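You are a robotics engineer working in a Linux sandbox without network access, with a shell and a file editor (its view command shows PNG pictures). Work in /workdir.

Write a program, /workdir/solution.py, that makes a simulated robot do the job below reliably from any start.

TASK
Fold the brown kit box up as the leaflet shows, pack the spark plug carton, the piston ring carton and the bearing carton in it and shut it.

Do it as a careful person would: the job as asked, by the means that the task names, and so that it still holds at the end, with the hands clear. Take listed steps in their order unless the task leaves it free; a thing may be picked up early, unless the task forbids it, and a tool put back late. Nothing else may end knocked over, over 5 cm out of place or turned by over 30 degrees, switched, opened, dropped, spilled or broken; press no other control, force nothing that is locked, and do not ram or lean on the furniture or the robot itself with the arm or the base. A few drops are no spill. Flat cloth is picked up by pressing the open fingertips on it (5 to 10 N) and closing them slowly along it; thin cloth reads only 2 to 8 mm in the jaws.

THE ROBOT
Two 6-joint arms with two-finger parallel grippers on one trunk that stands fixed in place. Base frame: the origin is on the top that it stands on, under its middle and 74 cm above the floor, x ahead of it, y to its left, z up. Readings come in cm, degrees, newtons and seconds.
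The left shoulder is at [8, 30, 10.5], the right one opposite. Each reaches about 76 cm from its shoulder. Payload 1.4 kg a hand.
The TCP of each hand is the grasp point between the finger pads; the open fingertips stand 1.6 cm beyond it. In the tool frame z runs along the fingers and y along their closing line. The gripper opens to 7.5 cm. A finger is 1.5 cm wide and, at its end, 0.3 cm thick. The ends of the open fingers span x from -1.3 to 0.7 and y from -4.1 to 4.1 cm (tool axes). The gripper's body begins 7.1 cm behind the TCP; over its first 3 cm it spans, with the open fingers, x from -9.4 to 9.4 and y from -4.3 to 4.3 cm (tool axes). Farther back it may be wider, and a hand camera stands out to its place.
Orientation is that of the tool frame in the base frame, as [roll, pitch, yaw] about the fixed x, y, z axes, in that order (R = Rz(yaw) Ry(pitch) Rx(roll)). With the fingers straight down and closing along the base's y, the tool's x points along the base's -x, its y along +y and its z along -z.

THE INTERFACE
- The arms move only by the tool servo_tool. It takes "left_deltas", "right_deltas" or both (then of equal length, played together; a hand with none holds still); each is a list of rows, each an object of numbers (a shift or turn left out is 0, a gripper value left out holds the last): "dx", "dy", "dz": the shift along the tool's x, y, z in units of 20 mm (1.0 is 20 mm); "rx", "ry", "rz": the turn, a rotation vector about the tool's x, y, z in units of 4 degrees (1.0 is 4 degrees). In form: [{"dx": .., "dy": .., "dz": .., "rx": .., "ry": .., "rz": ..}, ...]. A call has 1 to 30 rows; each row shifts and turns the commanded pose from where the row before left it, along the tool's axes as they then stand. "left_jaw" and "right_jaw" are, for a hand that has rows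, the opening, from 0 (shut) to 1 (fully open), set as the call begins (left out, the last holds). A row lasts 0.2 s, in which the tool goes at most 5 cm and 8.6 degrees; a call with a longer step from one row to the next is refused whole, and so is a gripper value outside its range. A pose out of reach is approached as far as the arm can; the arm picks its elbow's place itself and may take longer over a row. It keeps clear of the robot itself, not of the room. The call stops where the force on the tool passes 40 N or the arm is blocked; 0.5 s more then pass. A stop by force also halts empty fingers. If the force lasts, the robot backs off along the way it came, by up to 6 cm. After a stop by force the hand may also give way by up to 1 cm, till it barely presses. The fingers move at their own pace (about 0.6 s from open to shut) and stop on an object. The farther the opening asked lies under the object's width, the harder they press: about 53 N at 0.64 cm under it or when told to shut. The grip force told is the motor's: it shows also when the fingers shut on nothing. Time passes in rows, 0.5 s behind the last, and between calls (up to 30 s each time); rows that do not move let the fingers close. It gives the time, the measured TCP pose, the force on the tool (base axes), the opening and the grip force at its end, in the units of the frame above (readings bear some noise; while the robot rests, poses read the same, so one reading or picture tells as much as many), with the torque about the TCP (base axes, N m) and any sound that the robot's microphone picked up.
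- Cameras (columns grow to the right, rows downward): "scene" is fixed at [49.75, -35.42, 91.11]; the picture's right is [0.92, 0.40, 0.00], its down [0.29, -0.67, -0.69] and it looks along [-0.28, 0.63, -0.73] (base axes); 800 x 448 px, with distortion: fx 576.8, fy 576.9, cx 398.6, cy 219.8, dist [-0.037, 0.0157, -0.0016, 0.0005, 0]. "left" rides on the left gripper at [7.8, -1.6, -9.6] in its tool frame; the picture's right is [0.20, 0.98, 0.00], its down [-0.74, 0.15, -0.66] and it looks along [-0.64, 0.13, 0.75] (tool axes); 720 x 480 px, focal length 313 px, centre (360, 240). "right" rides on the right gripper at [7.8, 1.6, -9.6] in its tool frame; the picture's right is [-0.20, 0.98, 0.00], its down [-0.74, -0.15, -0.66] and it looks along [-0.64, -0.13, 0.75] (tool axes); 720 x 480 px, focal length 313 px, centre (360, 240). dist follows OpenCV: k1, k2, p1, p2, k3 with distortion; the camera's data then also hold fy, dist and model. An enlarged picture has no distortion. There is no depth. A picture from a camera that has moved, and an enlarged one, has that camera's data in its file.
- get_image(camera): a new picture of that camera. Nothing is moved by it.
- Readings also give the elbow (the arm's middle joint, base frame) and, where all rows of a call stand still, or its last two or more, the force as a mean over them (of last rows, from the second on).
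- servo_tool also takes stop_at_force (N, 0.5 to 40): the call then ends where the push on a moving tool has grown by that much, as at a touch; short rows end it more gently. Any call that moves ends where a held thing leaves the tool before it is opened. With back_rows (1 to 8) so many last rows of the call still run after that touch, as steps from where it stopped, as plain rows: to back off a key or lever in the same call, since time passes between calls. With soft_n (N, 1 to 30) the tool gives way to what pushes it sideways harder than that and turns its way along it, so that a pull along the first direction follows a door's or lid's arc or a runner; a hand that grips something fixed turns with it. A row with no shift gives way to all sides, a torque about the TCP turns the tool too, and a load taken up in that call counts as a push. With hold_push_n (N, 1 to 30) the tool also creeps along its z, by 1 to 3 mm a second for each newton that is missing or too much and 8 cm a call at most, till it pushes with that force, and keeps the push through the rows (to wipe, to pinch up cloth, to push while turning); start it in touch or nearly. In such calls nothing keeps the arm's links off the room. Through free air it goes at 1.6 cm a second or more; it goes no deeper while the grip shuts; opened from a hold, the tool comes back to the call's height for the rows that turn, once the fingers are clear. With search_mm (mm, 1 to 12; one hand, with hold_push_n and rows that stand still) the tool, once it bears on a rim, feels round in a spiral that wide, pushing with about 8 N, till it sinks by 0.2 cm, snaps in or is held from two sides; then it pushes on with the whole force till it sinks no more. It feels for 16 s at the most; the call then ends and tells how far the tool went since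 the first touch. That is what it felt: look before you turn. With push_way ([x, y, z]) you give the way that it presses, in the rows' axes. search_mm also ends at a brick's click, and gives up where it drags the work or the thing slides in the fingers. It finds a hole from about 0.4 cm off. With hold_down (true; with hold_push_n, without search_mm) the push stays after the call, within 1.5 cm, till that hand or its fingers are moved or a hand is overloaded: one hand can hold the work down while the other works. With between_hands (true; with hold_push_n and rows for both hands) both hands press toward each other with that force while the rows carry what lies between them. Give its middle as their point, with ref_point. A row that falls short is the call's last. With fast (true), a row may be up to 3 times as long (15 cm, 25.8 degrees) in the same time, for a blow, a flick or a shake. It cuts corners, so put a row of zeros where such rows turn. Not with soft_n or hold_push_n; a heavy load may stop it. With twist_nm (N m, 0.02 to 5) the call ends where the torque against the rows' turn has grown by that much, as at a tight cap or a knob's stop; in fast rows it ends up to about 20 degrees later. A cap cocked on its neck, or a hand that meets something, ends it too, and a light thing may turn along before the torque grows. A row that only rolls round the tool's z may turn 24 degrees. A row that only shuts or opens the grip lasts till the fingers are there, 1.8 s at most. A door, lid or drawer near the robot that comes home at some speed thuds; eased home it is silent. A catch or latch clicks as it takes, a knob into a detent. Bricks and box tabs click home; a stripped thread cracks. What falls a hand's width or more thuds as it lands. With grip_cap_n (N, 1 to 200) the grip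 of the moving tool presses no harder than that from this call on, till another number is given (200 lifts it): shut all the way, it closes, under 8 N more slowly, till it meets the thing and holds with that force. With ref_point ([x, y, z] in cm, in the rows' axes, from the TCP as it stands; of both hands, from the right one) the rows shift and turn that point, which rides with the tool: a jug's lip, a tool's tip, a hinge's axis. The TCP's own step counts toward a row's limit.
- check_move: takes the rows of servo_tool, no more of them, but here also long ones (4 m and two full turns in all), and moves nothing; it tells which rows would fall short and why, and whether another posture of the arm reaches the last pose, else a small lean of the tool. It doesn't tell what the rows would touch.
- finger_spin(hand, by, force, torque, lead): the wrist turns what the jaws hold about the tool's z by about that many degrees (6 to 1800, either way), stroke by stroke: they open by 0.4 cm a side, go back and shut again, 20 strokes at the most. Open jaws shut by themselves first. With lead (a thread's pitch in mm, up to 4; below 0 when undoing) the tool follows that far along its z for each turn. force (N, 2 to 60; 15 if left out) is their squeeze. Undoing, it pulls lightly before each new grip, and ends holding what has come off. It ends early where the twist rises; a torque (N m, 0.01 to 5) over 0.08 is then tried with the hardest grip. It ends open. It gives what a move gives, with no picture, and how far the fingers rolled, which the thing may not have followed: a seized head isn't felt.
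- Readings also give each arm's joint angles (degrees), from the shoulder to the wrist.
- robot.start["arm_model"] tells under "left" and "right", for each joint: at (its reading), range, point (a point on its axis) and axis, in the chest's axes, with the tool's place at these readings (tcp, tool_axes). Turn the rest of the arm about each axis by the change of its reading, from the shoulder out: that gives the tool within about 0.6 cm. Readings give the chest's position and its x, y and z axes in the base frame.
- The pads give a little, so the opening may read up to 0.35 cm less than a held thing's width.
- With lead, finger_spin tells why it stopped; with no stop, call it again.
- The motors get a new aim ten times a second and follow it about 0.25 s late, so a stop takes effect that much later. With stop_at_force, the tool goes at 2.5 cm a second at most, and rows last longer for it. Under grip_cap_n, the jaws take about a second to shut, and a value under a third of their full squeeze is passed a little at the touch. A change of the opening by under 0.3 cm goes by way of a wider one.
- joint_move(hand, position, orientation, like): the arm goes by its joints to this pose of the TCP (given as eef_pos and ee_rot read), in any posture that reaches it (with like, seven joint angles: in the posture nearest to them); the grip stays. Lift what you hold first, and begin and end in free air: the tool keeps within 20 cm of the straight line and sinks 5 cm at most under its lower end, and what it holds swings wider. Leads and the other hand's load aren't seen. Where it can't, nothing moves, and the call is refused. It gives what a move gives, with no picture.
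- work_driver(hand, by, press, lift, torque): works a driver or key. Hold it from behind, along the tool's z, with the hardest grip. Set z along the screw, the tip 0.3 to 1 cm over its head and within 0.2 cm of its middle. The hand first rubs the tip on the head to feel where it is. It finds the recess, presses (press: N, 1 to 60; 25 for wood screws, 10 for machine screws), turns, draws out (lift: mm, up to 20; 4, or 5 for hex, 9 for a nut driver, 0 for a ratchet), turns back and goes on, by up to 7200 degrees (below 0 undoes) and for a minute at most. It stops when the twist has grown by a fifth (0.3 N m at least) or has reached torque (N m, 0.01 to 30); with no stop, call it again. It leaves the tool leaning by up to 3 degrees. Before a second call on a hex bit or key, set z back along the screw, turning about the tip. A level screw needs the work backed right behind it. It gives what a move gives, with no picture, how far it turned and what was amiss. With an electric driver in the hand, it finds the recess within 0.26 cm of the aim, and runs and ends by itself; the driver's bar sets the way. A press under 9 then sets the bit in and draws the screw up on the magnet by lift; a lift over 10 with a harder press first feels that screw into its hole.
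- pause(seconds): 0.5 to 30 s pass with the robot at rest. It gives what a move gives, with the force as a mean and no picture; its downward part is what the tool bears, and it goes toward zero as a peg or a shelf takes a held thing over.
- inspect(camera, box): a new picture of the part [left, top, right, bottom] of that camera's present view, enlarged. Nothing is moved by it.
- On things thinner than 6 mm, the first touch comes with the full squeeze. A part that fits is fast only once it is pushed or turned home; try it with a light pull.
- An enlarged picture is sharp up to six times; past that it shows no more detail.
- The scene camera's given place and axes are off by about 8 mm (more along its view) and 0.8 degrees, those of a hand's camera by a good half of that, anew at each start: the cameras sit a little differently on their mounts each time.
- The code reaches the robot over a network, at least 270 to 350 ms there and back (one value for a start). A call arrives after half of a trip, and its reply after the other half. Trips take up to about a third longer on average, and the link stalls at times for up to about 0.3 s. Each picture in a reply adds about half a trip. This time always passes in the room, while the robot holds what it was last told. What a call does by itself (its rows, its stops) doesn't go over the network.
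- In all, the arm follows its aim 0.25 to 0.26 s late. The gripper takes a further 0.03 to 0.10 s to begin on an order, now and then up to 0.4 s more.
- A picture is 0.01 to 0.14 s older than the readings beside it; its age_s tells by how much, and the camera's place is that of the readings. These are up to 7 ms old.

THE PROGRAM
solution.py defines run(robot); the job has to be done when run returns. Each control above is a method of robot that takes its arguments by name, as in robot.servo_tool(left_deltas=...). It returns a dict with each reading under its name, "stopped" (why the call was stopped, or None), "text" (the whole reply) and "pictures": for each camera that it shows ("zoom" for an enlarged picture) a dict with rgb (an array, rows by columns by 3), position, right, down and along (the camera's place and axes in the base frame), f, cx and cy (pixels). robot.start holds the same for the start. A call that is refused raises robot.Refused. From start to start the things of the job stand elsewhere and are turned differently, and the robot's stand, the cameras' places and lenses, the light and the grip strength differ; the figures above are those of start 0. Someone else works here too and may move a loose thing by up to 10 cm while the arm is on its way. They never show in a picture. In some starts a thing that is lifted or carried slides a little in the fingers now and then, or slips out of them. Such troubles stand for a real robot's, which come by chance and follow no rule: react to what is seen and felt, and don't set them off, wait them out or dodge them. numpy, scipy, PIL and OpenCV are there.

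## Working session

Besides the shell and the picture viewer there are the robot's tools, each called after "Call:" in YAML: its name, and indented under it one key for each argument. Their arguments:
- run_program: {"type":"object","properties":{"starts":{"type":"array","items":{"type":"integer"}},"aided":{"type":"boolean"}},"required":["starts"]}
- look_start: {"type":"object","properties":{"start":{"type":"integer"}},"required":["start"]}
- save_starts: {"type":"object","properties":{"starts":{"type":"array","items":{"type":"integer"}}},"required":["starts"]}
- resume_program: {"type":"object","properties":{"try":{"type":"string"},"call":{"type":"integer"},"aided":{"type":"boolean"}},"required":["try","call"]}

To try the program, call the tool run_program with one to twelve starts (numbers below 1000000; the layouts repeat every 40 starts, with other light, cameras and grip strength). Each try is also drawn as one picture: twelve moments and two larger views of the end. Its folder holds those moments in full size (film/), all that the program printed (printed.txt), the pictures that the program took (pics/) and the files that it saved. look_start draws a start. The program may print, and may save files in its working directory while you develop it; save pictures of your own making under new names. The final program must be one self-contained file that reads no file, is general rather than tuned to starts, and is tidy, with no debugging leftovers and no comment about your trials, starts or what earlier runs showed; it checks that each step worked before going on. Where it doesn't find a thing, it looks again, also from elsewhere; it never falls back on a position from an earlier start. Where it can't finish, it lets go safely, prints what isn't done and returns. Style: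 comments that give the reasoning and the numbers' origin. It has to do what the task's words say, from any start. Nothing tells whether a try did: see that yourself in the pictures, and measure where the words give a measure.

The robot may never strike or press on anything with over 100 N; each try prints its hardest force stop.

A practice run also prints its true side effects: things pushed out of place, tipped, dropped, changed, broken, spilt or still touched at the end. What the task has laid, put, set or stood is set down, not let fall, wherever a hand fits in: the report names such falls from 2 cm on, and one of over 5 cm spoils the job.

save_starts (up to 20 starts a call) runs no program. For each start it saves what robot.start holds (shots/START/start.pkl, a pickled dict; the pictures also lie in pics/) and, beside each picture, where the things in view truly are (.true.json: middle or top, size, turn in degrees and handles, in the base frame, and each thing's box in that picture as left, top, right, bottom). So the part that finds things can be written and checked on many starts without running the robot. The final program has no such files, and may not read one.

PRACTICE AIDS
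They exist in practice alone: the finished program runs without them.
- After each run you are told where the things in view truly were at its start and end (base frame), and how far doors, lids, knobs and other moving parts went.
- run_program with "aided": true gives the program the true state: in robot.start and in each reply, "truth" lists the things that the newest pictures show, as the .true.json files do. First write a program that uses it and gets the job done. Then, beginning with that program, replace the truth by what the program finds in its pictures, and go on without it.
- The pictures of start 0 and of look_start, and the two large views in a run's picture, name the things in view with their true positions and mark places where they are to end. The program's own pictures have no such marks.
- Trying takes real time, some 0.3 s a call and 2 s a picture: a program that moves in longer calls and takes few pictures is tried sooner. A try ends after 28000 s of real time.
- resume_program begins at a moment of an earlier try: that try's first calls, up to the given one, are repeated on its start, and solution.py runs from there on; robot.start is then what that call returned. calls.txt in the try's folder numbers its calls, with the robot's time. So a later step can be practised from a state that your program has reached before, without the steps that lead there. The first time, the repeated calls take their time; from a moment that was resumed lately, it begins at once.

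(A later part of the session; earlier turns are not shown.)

```bash
cd /workdir && ls && wc -l src/* && cat mk && cat src/d_sight.py
```

```text
__pycache__
balls.npy
cal1.py
cal2.py
cl.py
dry.py
e1.py
e2.py
e3.py
ed.py
fl
fl2
fr1.py
gf.py
gl.py
kfit.py
kin.py
lay.py
lb.py
lg.py
lib0.py
lj.py
ls.py
mem.py
mk
mont.py
ms.py
ol
old
olq
pb.py
pf.py
pf2.py
pg.py
pics
pk.py
plan.py
pnp.py
pr
pu.py
rect0.py
rp.py
rs.py
runs
selfc.py
selffit.py
shots
sim.py
sm.py
solution.py
sp.py
spheres.npy
src
st.py
start0
sw.sh
t1.py
t2.py
t3.py
tb.py
top.py
tr.py
tset.py
tt.py
tt2.py
tv.py
v
vt.py
vt1.py
vt2.py
vt3.py
vt4.py
vt5.py
x
   258 src/a_arm.py
   143 src/b_box.py
   192 src/c_rig.py
   487 src/d_sight.py
   129 src/dev.py
   407 src/e_fold.py
   495 src/f_job.py
    16 src/g_run.py
  2127 total
#!/bin/bash
# mk 'P dict' [exp.py] [out]: development build;  mk final
cd /workdir
if [ "$1" = final ]; then cat src/[a-g]_*.py > solution.py; else (cat src/[a-g]_*.py; echo "P = {**globals().get('P', {}), **dict($1)}"; cat src/dev.py ${2:-/dev/null}) > ${3:-solution.py}; fi


# ---------------------------------------------------------------- pictures

# Corners of a finger and of the gripper's body in the tool frame, to blank them out of the hand's own pictures.
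FINGER = vec(*[(x, y, TIP - back) for x, thick, back in (
    (0.7, 0.4, 0), (-0.7, 0.4, 0), (0.8, 2, 5.6), (-5.9, 1, 5.6), (0.8, 2, 8.7), (-8, 2, 8.7)) for y in (0, thick)])
PALM = vec(*choices((-9.4, 1), (-4.5, 4.5), (-6.8, -11)))
LOAD = vec(*choices((-4, 4), (-0.5, 0.5), (-0.3, 2)))  # a carton in the jaws; y is in shares of their opening


def drawn(pieces, shape):
    mask = np.zeros(shape, np.uint8)
    for corners in pieces:
        cv2.fillConvexPoly(mask, cv2.convexHull((16 * corners).astype(np.int32)), 1, shift=4)
    return mask


def sampled(image, pixels):
    return cv2.remap(image, pixels.astype(np.float32), None, cv2.INTER_LINEAR)


def ramp(values, middle, width):
    return np.clip((values - middle) / width, -1, 1)


def bench_colour(rgb):
    """Nearly all that is not bench is warmer than it, so the bench lies low in the order of warmth."""
    colours = rgb[::4, ::4].reshape(-1, 3) + 3.0
    colours = colours[(colours.max(1) < 235) & (colours.max(1) > 60)]
    colours /= colours.mean(1, keepdims=True)
    order = np.argsort(colours[:, 0] - colours[:, 2])
    return np.median(colours[order[len(order) // 7:len(order) // 3]], 0)


def camera_pose(picture):
    axes = Rotation.from_matrix(np.c_[picture["right"], picture["down"], picture["along"]]).as_matrix()
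    return pose(axes, picture["position"])


class Lens:
    """A hand's camera as it is said to sit on the tool."""

    def __init__(self, picture, tool):
        self.mount = np.linalg.inv(tool) @ camera_pose(picture)
        self.focal, self.centre = picture["f"], vec(picture["cx"], picture["cy"]) - 0.5
        self.shape = picture["rgb"].shape[:2]

    def rays(self):
        """The unit rays through every fourth pixel."""
        pixels = np.moveaxis(np.indices(self.shape)[::-1, 2::4, 2::4], 0, 2)
        rays = np.insert(pixels - self.centre, 2, self.focal, 2)
        return rays / np.linalg.norm(rays, axis=2, keepdims=True)

    def pixels(self, points):
        return points[..., :2] / np.maximum(points[..., 2:], 0.5) * self.focal + self.centre

    def past_gripper(self, opening, shut=False):
        """The part of the picture that the gripper and its load leave free."""
        finger = FINGER + opening / 2 * Y
        parts = [PALM, finger, finger * (1, -1, 1)] + [LOAD * (1, opening, 1)] * (shut and opening > 1)
        parts = [self.pixels(apply(np.linalg.inv(self.mount), part)) for part in parts]
        return cv2.erode(1 - drawn(parts, self.shape), np.ones((27, 27)))


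class View:
    """One picture. Free is where the robot does not show in it."""

    def __init__(self, picture, lens, grey, arms, hand):
        self.rgb = cv2.GaussianBlur(picture["rgb"].astype(np.float32), (0, 0), 0.8)
        self.lens, self.grey, self.hand = lens, grey, hand
        self.reading = joints(camera_pose(picture) @ np.linalg.inv(lens.mount), hand)
        self.camera, self.colours = arms.pose(hand) @ lens.mount, {}
        self.free = lens.past_gripper(arms.opening(hand), arms.shut[hand])
        for arm, balls in ((hand, BALL_LINK < 4), (OTHER[hand], BALL_LINK > 0)):
            centres = apply(np.linalg.inv(self.camera), ball_centres(arms.posture(arm), arm)[0, balls])
            tangents = np.sqrt(np.maximum((centres ** 2).sum(1) - (BALL_RADIUS[balls] + 0.5) ** 2, 1))
            self.free &= cv2.resize(np.uint8((lens.rays() @ centres.T < tangents).all(2)), lens.shape[::-1])
        self.free = cv2.erode(self.free, np.ones((9, 9)), borderValue=0)

    def pixels(self, points):
        return self.lens.pixels((points - self.camera[:3, 3]) @ self.camera[:3, :3])

    def within_limit(self):
        """The part of the picture that looks at this side of the far limit."""
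        x, _, z = self.camera[:3, 3]
        outward = vec(z, 0, FAR_LIMIT - x) @ self.camera[:3, :3]
        return cv2.resize(np.uint8(self.lens.rays() @ outward < 0), self.lens.shape[::-1])

    def shows(self, colour):
        """For each pixel, from -1 (not this colour) to 1; 0 where it cannot tell. With the bench taken as grey,
        card has a warmth of 0.12 or more in any light until it is overexposed."""
        if colour not in self.colours:
            balanced = (self.rgb + 3) / self.grey
            red, green, blue = np.moveaxis(balanced / balanced.sum(2, keepdims=True), 2, 0)
            glare = ramp(self.rgb[..., 0], max(np.percentile(self.rgb[..., 0], 97), 235) - 8, 6)
            signs = {"brown": np.maximum(ramp(red - blue, 0.06, 0.03), np.minimum(glare, 0.4)),
                     "yellow": ramp(np.minimum(red, 2 * green - red) - blue, 0.085, 0.04),
                     "blue": ramp(np.minimum(blue - red, 2 * (blue - green)), 0.05, 0.03),
                     "green": ramp(green - np.maximum(red, blue), 0.035, 0.02)}
            if colour == "black":
                # The tray is darker than the bench and, unlike a shadow, less green; but so is the floor beyond the bench.
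                near = self.within_limit()
                plain = self.free * near * (np.max(list(signs.values()), 0) < 0)
                tone = 0.3 * np.log(self.rgb.sum(2) + 10) + 100 * cv2.blur(green, (7, 7))
                bench = cv2.mean(tone, plain * (tone > cv2.mean(tone, plain)[0] - 0.1))[0]
                sign = np.where(plain, ramp(bench - tone, 0.45, 0.2), -0.3 * np.where(near, signs["brown"], 1))
            else:
                sign = signs[colour]
            if colour != "brown":  # closes up the cartons' print
                sign = cv2.morphologyEx(sign, cv2.MORPH_CLOSE, np.ones((9, 9)))
            self.colours[colour] = np.float32(sign * self.free)
        return self.colours[colour]

    def edges_of(self, box):
        """The edge samples in sight, each on the face that is turned to the camera: their panels,
        their places on the blank, their pixels and the way out of the panel in the picture."""
        to_panels = np.linalg.inv(vec(*box.panels.values()))
        eyes = to_panels[:, :3] @ self.camera[:, 3] - CARD / 2 * Z
        inner = eyes[EDGE_PANEL, 2] > 0
        points = EDGE_POINT - 0.12 * (inner & (EDGE_CREASE > 0))[:, None] * EDGE_OUTWARD
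        points[:, 2] = CARD * inner
        places = box.edge_points(EDGE_PANEL, points)
        pixels = self.pixels(places)
        seen = (sampled(self.free, pixels[None])[0] > 0) & (vec(90, *box.angles.values())[EDGE_CREASE] > 45)
        for number, (to_panel, eye, panel) in enumerate(zip(to_panels, eyes, PANELS.values())):
            local = apply(to_panel, places[seen]) - CARD / 2 * Z
            share = local[:, 2] / (local[:, 2] - eye[2])
            crossing = (local + share[:, None] * (eye - local))[:, :2]
            seen[seen] = (EDGE_PANEL[seen] == number) | (abs(share - 0.5) > 0.5) | ~within(panel[3], crossing, 0.1)
        panel, points, pixels, outward = EDGE_PANEL[seen], points[seen], pixels[seen], EDGE_OUTWARD[seen] / 100
        along, out = (self.pixels(box.edge_points(panel, points + way)) - pixels
                      for way in (outward[:, (1, 0, 2, 3)] * (-1, 1, 0, 0), outward))
        normals = along[:, ::-1] * (1, -1) / np.linalg.norm(along, axis=1)[:, None]
        return panel, points, pixels, normals * np.sign((normals * out).sum(1))[:, None]

    def nearest_edges(self, pixels, normals, reach):
        """How far along each normal the clearest edge near by lies, and how clear it is, from 0 to 1.
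        Cut edges and slits are dark, so a step to the darker counts more."""
        steps = np.arange(-reach - 2, reach + 2.1, 0.5)
        profiles = sampled(self.rgb, np.clip(pixels[:, None] + normals[:, None] * steps[:, None],
                                             0, np.flip(self.free.shape) - 1))
        slopes = (profiles[:, 4:] - profiles[:, :-4]) / (profiles[..., 0].mean(1)[:, None, None] + 50)
        strength = np.linalg.norm(slopes, axis=2) * np.where(slopes[..., 0] < 0, 1, 0.5)
        peaks = (strength * (strength == ndimage.maximum_filter1d(strength, 5)))[:, 2:-2]
        best = np.argmax(peaks ** 0.5 * np.exp(-0.7 * (steps[4:-4] / reach) ** 2), 1)
        return steps[4:-4][best], ramp(peaks[np.arange(len(best)), best], 0.06, 0.03) / 2 + 0.5

    def likeness(self, box):
        """Square centimetres of card that the box would explain, and edge samples borne out, less those that are not."""
        covered = drawn(map(self.pixels, box.pieces()), self.free.shape)
        scale = np.linalg.norm((self.camera - box.frame)[:3, 3]) / self.lens.focal
        area = cv2.mean(self.shows("brown"), covered)[0] * cv2.countNonZero(covered) * scale ** 2
        *_, pixels, normals = self.edges_of(box)
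        if not len(pixels):
            return area
        offsets, clear = self.nearest_edges(pixels, normals, 3)
        return area + np.sum(clear / (1 + (offsets / 3) ** 2) - 0.4)


def locate(views, thing, spread, turns, cell):
    """Where, within spread of its place, the thing covers most of its colour and has least of it round about,
    and how well, up to 1; then the next best places. The pictures are laid flat on the bench for that."""
    reach = int(np.linalg.norm(np.vstack(thing.pieces()) - thing.frame[:3, 3], axis=1).max() * 1.2 / cell) + 8
    count = int(spread / cell)
    steps = cell * np.arange(-count - reach, count + reach + 1)
    middle = vec(*thing.place[:2], thing.level)
    cells = middle + np.stack([*np.meshgrid(steps, steps), np.zeros((len(steps),) * 2)], 2)
    scores = np.zeros((len(turns), 2 * count + 1, 2 * count + 1), np.float32)
    for view in views:
        flat = sampled(view.shows(thing.colour), view.pixels(cells))
        # In a wide search the line of sight is not known yet; then the thing is taken as seen from above.
        eye = view.camera[:3, 3] - middle if spread < 20 else 1000 * Z
        for score, turn in zip(scores, turns):
            rays = [piece - middle - eye for piece in thing.at(thing.place + turn * Z).pieces()]
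            shape = drawn([(eye + ray * eye[2] / np.maximum(-ray[:, 2:], 1))[:, :2] / cell + reach for ray in rays],
                          (2 * reach + 1,) * 2)
            rim = cv2.dilate(shape, np.ones((5, 5))) - shape
            pattern = np.float32(shape - rim * min(1.0, 0.8 * shape.sum() / rim.sum()))
            score += cv2.matchTemplate(flat, pattern / abs(pattern).sum(), cv2.TM_CCORR)
    while True:
        turn, y, x = np.unravel_index(np.argmax(scores), scores.shape)
        yield thing.at(thing.place + ((x - count) * cell, (y - count) * cell, turns[turn])), scores.max()
        scores[abs(wrap(turns - turns[turn], thing.period)) < 50, max(y - 15, 0):y + 16, max(x - 15, 0):x + 16] = -9


def search(views, thing):
    """The likeliest places of a thing on the whole bench."""
    size = np.ptp(np.vstack(thing.pieces()), axis=0).max()
    places = locate(views, thing.at((26, 0, 0)), 66, np.arange(-180, 180, 10), 0.5 + size / 70)
    return [found for found, _ in itertools.islice(places, 60) if 3 < found.place[0] < FAR_LIMIT + 3][:10] or [thing]


def spot(views, block, spread, least=0.42):
    """The tray or a carton, if the pictures show it that well within spread of where it was.
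    Pictures that agree need not each be as clear as a single one."""
    turn = min(10 * spread, 90)
    found, _ = next(locate(views, block, spread, np.arange(-turn, turn + 1, 10), 0.4))
    found, score = next(locate(views, found, 1.5, np.arange(-12, 13, 1.5), 0.15))
    return found if score > least * np.sqrt(len(views)) else None


def best_angles(view, box, names):
    """Tries each of these creases through its range, with a little favour for the angle that was expected."""
    expected = box.angles
    for name in names + names[:-1]:
        low = -45 if "ear" in name else -3
        box = max((box.folded({name: angle}) for angle in (box.angles[name], *range(low, 112, 3))),
                  key=lambda each: view.likeness(each) - min(abs(each.angles[name] - expected[name]) / 8, 4))
    return box


# ---------------------------------------------------------------- keeping track

# What is estimated. For each arm the errors of its joints' zeros, of its root and of its camera's seat;
# the box's place and folds; and the play of the joints in the newest picture.
ARM = {"left": slice(0, 18), "right": slice(18, 36)}
PLACE, ANGLES, PLAY = slice(36, 39), slice(39, 53), slice(53, 59)
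ARM_ERRORS = (1, 1, 1, 2.2, 2.2, 3) + (0.5,) * 3 + (0.6,) * 3 + (0.4,) * 3 + (0.3,) * 3
ANYWHERE = (10, 10, 30)
Fit = namedtuple("Fit", "state covariance box seen borne surprise")


def view_postures():
    """A spread of postures for looking; the wrist's pitch is drawn in place of its joint."""
    q = np.random.default_rng(0).uniform((-45, -20, 30, -15, 40, -100), (85, 70, 135, 55, 140, 100), (30000, 6))
    q[:, 3] = 180 - q[:, 1:4].sum(1)
    q = np.vstack([some[own_room(some, "left") > 2.5] for some in np.split(q, 60)])
    return q, link_frames(q, "left")[:, 6, 2] @ vec(0, 0, TIP, 1)


class Eyes:
    """Finds things with the hands' cameras. Every picture of the box also tells of the arms' errors, which a
    Kalman filter gathers, so the hands get more exact as the work goes on."""

    def __init__(self, arms):
        self.arms = arms
        self.state, self.covariance = np.zeros(PLAY.stop), np.diag(vec(*2 * ARM_ERRORS, *23 * (1,)) ** 2)
        self.state[[10, 28]] = -0.6  # both roots are pitched alike by the arms' weight
        self.postures, self.heights = view_postures()
        pictures = arms.robot.start["pictures"]
        self.lenses = {hand: Lens(pictures[hand], arms.sent[hand]) for hand in HANDS}
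        self.first_pictures = {hand: [pictures[hand]["rgb"]] for hand in HANDS}
        self.greys, self.locked = {}, {}  # the bench's colour in each camera; the angles that can no longer change

    def aim_view(self, view, state):
        errors = state[ARM[view.hand]]
        view.camera = true_pose(view.reading + state[PLAY], errors, view.hand) @ view.lens.mount @ misplaced(errors[12:])

    def picture(self, hand):
        """A new view. The first seven of each camera, with open jaws, also give its colour cast and its seat."""
        picture = self.arms.robot.get_image(camera=hand)["pictures"][hand]
        pictures = self.first_pictures[hand]
        if len(pictures) < 7 and self.arms.opening(hand) > OPEN - 0.1:
            pictures.append(picture["rgb"])
            self.greys[hand] = np.median([bench_colour(rgb) for rgb in pictures], 0)
            if len(pictures) == 7:
                self.seat_camera(hand)
        view = View(picture, self.lenses[hand], self.greys[hand], self.arms, hand)
        self.state[PLAY] = 0
        self.aim_view(view, self.state)
        return view

    def seat_camera(self, hand):
        """Learns how the camera sits from the fingertips: their outline is what all pictures have in common."""
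        slopes = [ndimage.gaussian_gradient_magnitude(np.log(rgb.mean(2) + 10), 0.8) for rgb in self.first_pictures[hand]]
        labels = ndimage.label(np.median(slopes, 0) > 0.035, np.ones((3, 3)))[0]
        outline = np.argwhere((labels > 0) & (np.bincount(labels.ravel())[labels] > 200))[:, ::-1]
        lens = self.lenses[hand]

        def tips(state):
            return lens.pixels(apply(np.linalg.inv(lens.mount @ misplaced(state[ARM[hand]][12:])),
                                     [(0.6, y, TIP) for y in (-3.85, 3.85)]))

        found = []
        for tip in tips(self.state):
            near = outline[abs(outline - tip).max(1) < 35]
            found.append(near[near[:, 1] < near[0, 1] + 3].mean(0) if len(near) else tip + 99)
        miss = (found - tips(self.state)).ravel()
        slope = np.array([(tips(self.state + nudge) - tips(self.state)).ravel() / 0.01 for nudge in 0.01 * np.eye(PLAY.stop)]).T
        weight = np.linalg.inv(slope @ self.covariance @ slope.T + 4 * np.eye(4))
        if miss @ weight @ miss < 25:
            gain = self.covariance @ slope.T @ weight
            self.believe(self.state + gain @ miss, self.covariance - gain @ slope @ self.covariance)

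    def believe(self, state, covariance):
        self.state, self.covariance = state, covariance
        self.arms.errors = {hand: state[ARM[hand]] for hand in HANDS}

    def forget(self, part, spread):
        """Takes a part of the state as known to within spread, whatever was seen before."""
        index = np.arange(PLAY.stop)[part]
        self.covariance[index] = self.covariance[:, index] = 0
        self.covariance[index, index] = np.square(spread)

    def best_view(self, hand, points, weights, motions, used):
        """The worth and the posture of the best view of weighted points: from above, near at hand, past the other
        arm, across the ways in which they may have moved, and unlike the postures used."""
        arms, lens, other = self.arms, self.lenses[hand], OTHER[hand]
        q = self.postures[self.heights > arms.safe_height + 1][:500000 // len(points)]
        if arms.height(hand) > arms.safe_height:
            q = np.vstack([q, arms.posture(hand)])
        cameras = link_frames(q, hand)[:, 6] * (1, SIDE[hand], 1, 1) @ lens.mount
        rays = points - cameras[:, None, :, 3]
        lengths = np.linalg.norm(rays, axis=2)
        pixels = np.clip(lens.pixels(rays @ cameras[:, :, :3]), 0, np.flip(lens.shape) - 1).astype(int)
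        free = cv2.erode(lens.past_gripper(arms.opening(hand)), np.ones((21, 21)), borderValue=0)
        seen = (free[pixels[..., 1], pixels[..., 0]] * np.clip(-3 * rays[..., 2] / lengths - 0.9, 0, 1)
                * np.minimum(1, 2 - 2 * ((rays * motions).sum(2) / lengths) ** 2)
                * np.minimum(1, 32 / lengths) * weights / np.sum(weights))
        cost = abs(q - arms.posture(hand)).max(1) / 700
        if used:
            cost -= 0.4 * np.minimum(np.linalg.norm((q[:, None] - used) * (1, 1, 1, 1, 1, 0.6), axis=2).min(1) / 90, 1)
        best = np.argsort(cost - seen.sum(1))[:300]
        balls = ball_centres(arms.posture(other), other) - cameras[best, None, :, 3]
        along = np.clip(rays[best] @ balls.transpose(0, 2, 1) / lengths[best, :, None] ** 2, 0, 1)
        hidden = (np.linalg.norm(along[..., None] * rays[best, :, None] - balls[:, None], axis=3) < BALL_RADIUS + 1).any(2)
        worth = (seen[best] * ~hidden).sum(1) - cost[best] - 9 * (arms_gap({hand: q[best], other: arms.posture(other)}) < 5)
        return worth.max(), q[best[np.argmax(worth)]], hand

    def view_of(self, points, weights=None, hands=HANDS, used=None, motions=0):
        """Brings a camera to where it sees the points. A hand that is still low over the work either
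        takes the picture or gets out of it."""
        arms, used = self.arms, {} if used is None else used
        weights = np.ones(len(points)) if weights is None else weights
        low = [hand for hand in HANDS if arms.height(hand) < arms.safe_height + 0.6]

        def best(hands):
            return max((self.best_view(hand, points, weights, motions, used.get(hand)) for hand in hands),
                       key=lambda view: view[0] + 0.1 * (view[2] in low))

        _, q, hand = best(hands)
        try:
            if OTHER[hand] in low or arms.route(hand, tool_pose(q, hand))[1] < 1:
                arms.park(OTHER[hand])
                q = best([hand])[1]
            if abs(q - arms.posture(hand)).max() > 0.1:
                arms.travel(hand, tool_pose(q, hand))
        except Trouble:
            arms.back_off()
        used.setdefault(hand, []).append(q)
        return self.picture(hand)

    def survey(self):
        """Pictures of all that the arms can reach of the bench."""
        points, views = vec(*choices(range(8, 41, 5), range(-62, 64, 5), [0])), []
        weights = np.ones(len(points))
        for hand in 4 * HANDS:
            views.append(self.view_of(points, weights * (1 + (points[:, 1] * SIDE[hand] > 0)), [hand]))
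            weights[sampled(views[-1].free, views[-1].pixels(points)[None])[0] > 0] /= 8
        return views

    def fit(self, view, state, box, mean, reaches, skipped=()):
        """Draws the box's edges to those of the picture, searching less widely each round (Gauss-Newton)."""
        state, prior = state.copy(), np.linalg.inv(self.covariance)
        state[PLACE], state[ANGLES] = box.place, list(box.angles.values())
        mean = mean.copy()
        mean[ANGLES] = state[ANGLES]
        varied = np.r_[ARM[view.hand], PLACE.start:PLAY.stop]

        def box_for(state):
            self.aim_view(view, state)
            return Box(state[PLACE], dict(zip(FOLDS, state[ANGLES])))

        for reach in reaches:
            panel, points, pixels, normals = view.edges_of(box_for(state))
            if len(panel) < 40:
                return None
            offsets, clear = view.nearest_edges(pixels, normals, reach)
            slopes = np.zeros((len(panel), len(state)))
            for index in varied:
                nudged = box_for(state + 0.01 * (np.arange(len(state)) == index))
                slopes[:, index] = ((view.pixels(nudged.edge_points(panel, points)) - pixels) * normals).sum(1) / 0.01
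            # Neighbouring samples err alike, so each counts as if it were 2.5 pixels off.
            weights = clear / (1 + (3 * offsets / reach) ** 2) / max(2.5, reach / 2) ** 2
            weights[swung_by(skipped)[panel]] = 0
            covariance = np.linalg.inv(prior + slopes.T * weights @ slopes)
            state += covariance @ (slopes.T @ (weights * offsets) + prior @ (mean - state))
        seen, borne = (np.bincount(panel, each, len(PANELS)) for each in (None, clear * (abs(offsets) < 2.1)))
        miss = (state - mean) * (np.arange(len(state)) < PLACE.stop)
        return Fit(state, covariance, box_for(state), seen, borne, miss @ prior @ miss)

    def fit_guess(self, view, guess, names, spread):
        """Fits first what is known of the box, then the named creases."""
        self.forget(ANGLES, [0.3 if name in self.locked else 10 if name in names else 0.3 + min(abs(angle) / 15, 2)
                             for name, angle in guess.angles.items()])
        self.aim_view(view, self.state)
        mean = self.state.copy()
        mean[PLACE] = guess.place
        box = next(locate([view], guess, spread, np.arange(-36, 37, 3), 0.5))[0] if spread else guess
        fit = self.fit(view, mean, box, mean, (20, 14, 9, 6, 4), names)
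        return fit and self.fit(view, fit.state, best_angles(view, fit.box, names), mean, (6, 4, 3, 3))

    def match(self, view, guesses, names, spreads=(0, 12)):
        """The best fit that starts from one of the guesses, or from the card near it, if the picture bears it out.
        Names are the creases that may have changed a lot."""
        self.forget(PLAY, 0.25)
        fits, sure = [], False
        for spread in spreads:
            for rank, guess in enumerate(guesses):
                fit = self.fit_guess(view, guess.folded(self.locked), names, spread)
                # Edges of card against card show less well than those against the bench.
                least = 0.62 if max(guess.angles.values()) > 45 else 0.78
                if fit and fit.borne.sum() > least * fit.seen.sum() and fit.surprise < 40:
                    fits.append((view.likeness(fit.box) - 4 * bool(rank), fit))
                    sure |= fit.borne.sum() > (least + 0.13) * fit.seen.sum() and not doubtful(fit, names)
            if sure:
                break
        return max(fits, key=first)[1] if fits else None

    def search_box(self, box, views):
        """Wood can pass for card, and the blank for itself turned round, so the edges decide."""
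        self.forget(PLACE, ANYWHERE)
        fits = [self.match(view, [guess], [], [0]) for guess in search(views, box) for view in views]
        fits = [(fit.borne.sum() - 0.7 * fit.seen.sum(), fit.box) for fit in fits if fit]
        return max(fits, key=first)[1] if fits else search(views, box)[0]

    def find_box(self, guesses, names=(), count=1):
        """Looks, from count sides or more, till the box's place and the named creases are sure."""
        used, names, good = {}, list(names), 0
        self.forget(PLACE, ANYWHERE)
        for attempt in range(count + 6):
            if attempt == 4 and not good:
                guesses = [self.search_box(guesses[0], self.survey()), *guesses]
                names = names or [name for name in FOLDS if guesses[0].angles[name] > 8]
            box, panel = guesses[0], EDGE_PANEL[EDGE_CREASE == 0][::5]
            wanted = swung_by(names)[panel]
            view = self.view_of(box.edge_points()[EDGE_CREASE == 0][::5], wanted + 0.7 * wanted.mean() + 0.01,
                                [HANDS[attempt % 2]] if count > 1 else HANDS, used,
                                vec(*(box.panels[name][:3, 2] * (name in names) for name in PANELS))[panel])
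            if fit := self.match(view, guesses, names):
                self.believe(fit.state, fit.covariance)
                names, good = doubtful(fit, names), good + 1
                guesses = [fit.box.folded({name: guess.angles[name] for name in names}) for guess in guesses[:1 + bool(names)]]
                if good >= count + 2 * bool(names):
                    return fit.box
        if good:
            return guesses[0]
        raise Trouble("the box is not to be seen")

    def glance(self, hand, *guesses, names=()):
        """The box as this hand sees it from where it is, or None if it is like none of the guesses."""
        self.forget(PLACE, (0.7, 0.7, 2))
        view = self.picture(hand)
        if len(view.edges_of(guesses[0])[0]) < 60:
            return guesses[0]
        fit = self.match(view, guesses, list(names), [0])
        return fit and fit.box

    def likely_places(self, block):
        yield block
        yield from search(self.survey(), block)[:3]

    def find_block(self, block):
        """Looks where the tray or a carton was last, from up to three sides, then all over the bench. A find over 4 cm
        off needs a second picture. Turned half round it would look the same, so the nearer heading is taken."""
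        for guess in self.likely_places(block):
            found, used, views = None, {}, []
            for attempt in range(3):
                around = Block(block.colour, block.size + (7, 7, 0), (found or guess).place)
                views.append(self.view_of(around.pieces(4)[0], used=used))
                found = spot(views, guess, 14)
                if found and (attempt or np.hypot(*(found.place - guess.place)[:2]) < 4):
                    return found.at((*found.place[:2], block.place[2] + wrap(found.place[2] - block.place[2], 180)))
        raise Trouble(f"the {block.colour} {'carton' if block.foot else 'tray'} is not to be seen")

    def find_all(self):
        """The blank, the tray and the cartons. The blank comes first, since it shows how to read the other pictures.
        The blue carton looks least like anything else in the room; it leads to the tray, and that to the other cartons."""
        views = self.survey()
        box = self.find_box([self.search_box(Box((0, 0, 0)), views)], count=6)
        for view in views:
            self.aim_view(view, self.state)

        def find_near(block, other):
            return self.find_block(next(locate(views, block.at(other.place), 13, np.arange(-90, 90, 10), 0.5))[0])

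        tray = find_near(TRAY, self.find_block(search(views, CARTONS["piston ring carton"])[0]))
        views.append(self.view_of(tray.pieces(4)[0]))
        return box, tray, {name: find_near(carton, tray) for name, carton in CARTONS.items()}


def doubtful(fit, names):
    """The creases whose angle the picture does not settle."""
    spreads = np.sqrt(np.diag(fit.covariance)[ANGLES])
    return [name for name, spread, seen, borne in zip(FOLDS, spreads, fit.seen[1:], fit.borne[1:])
            if name in names and (spread > 3 or borne < max(8, 0.55 * seen))]
```

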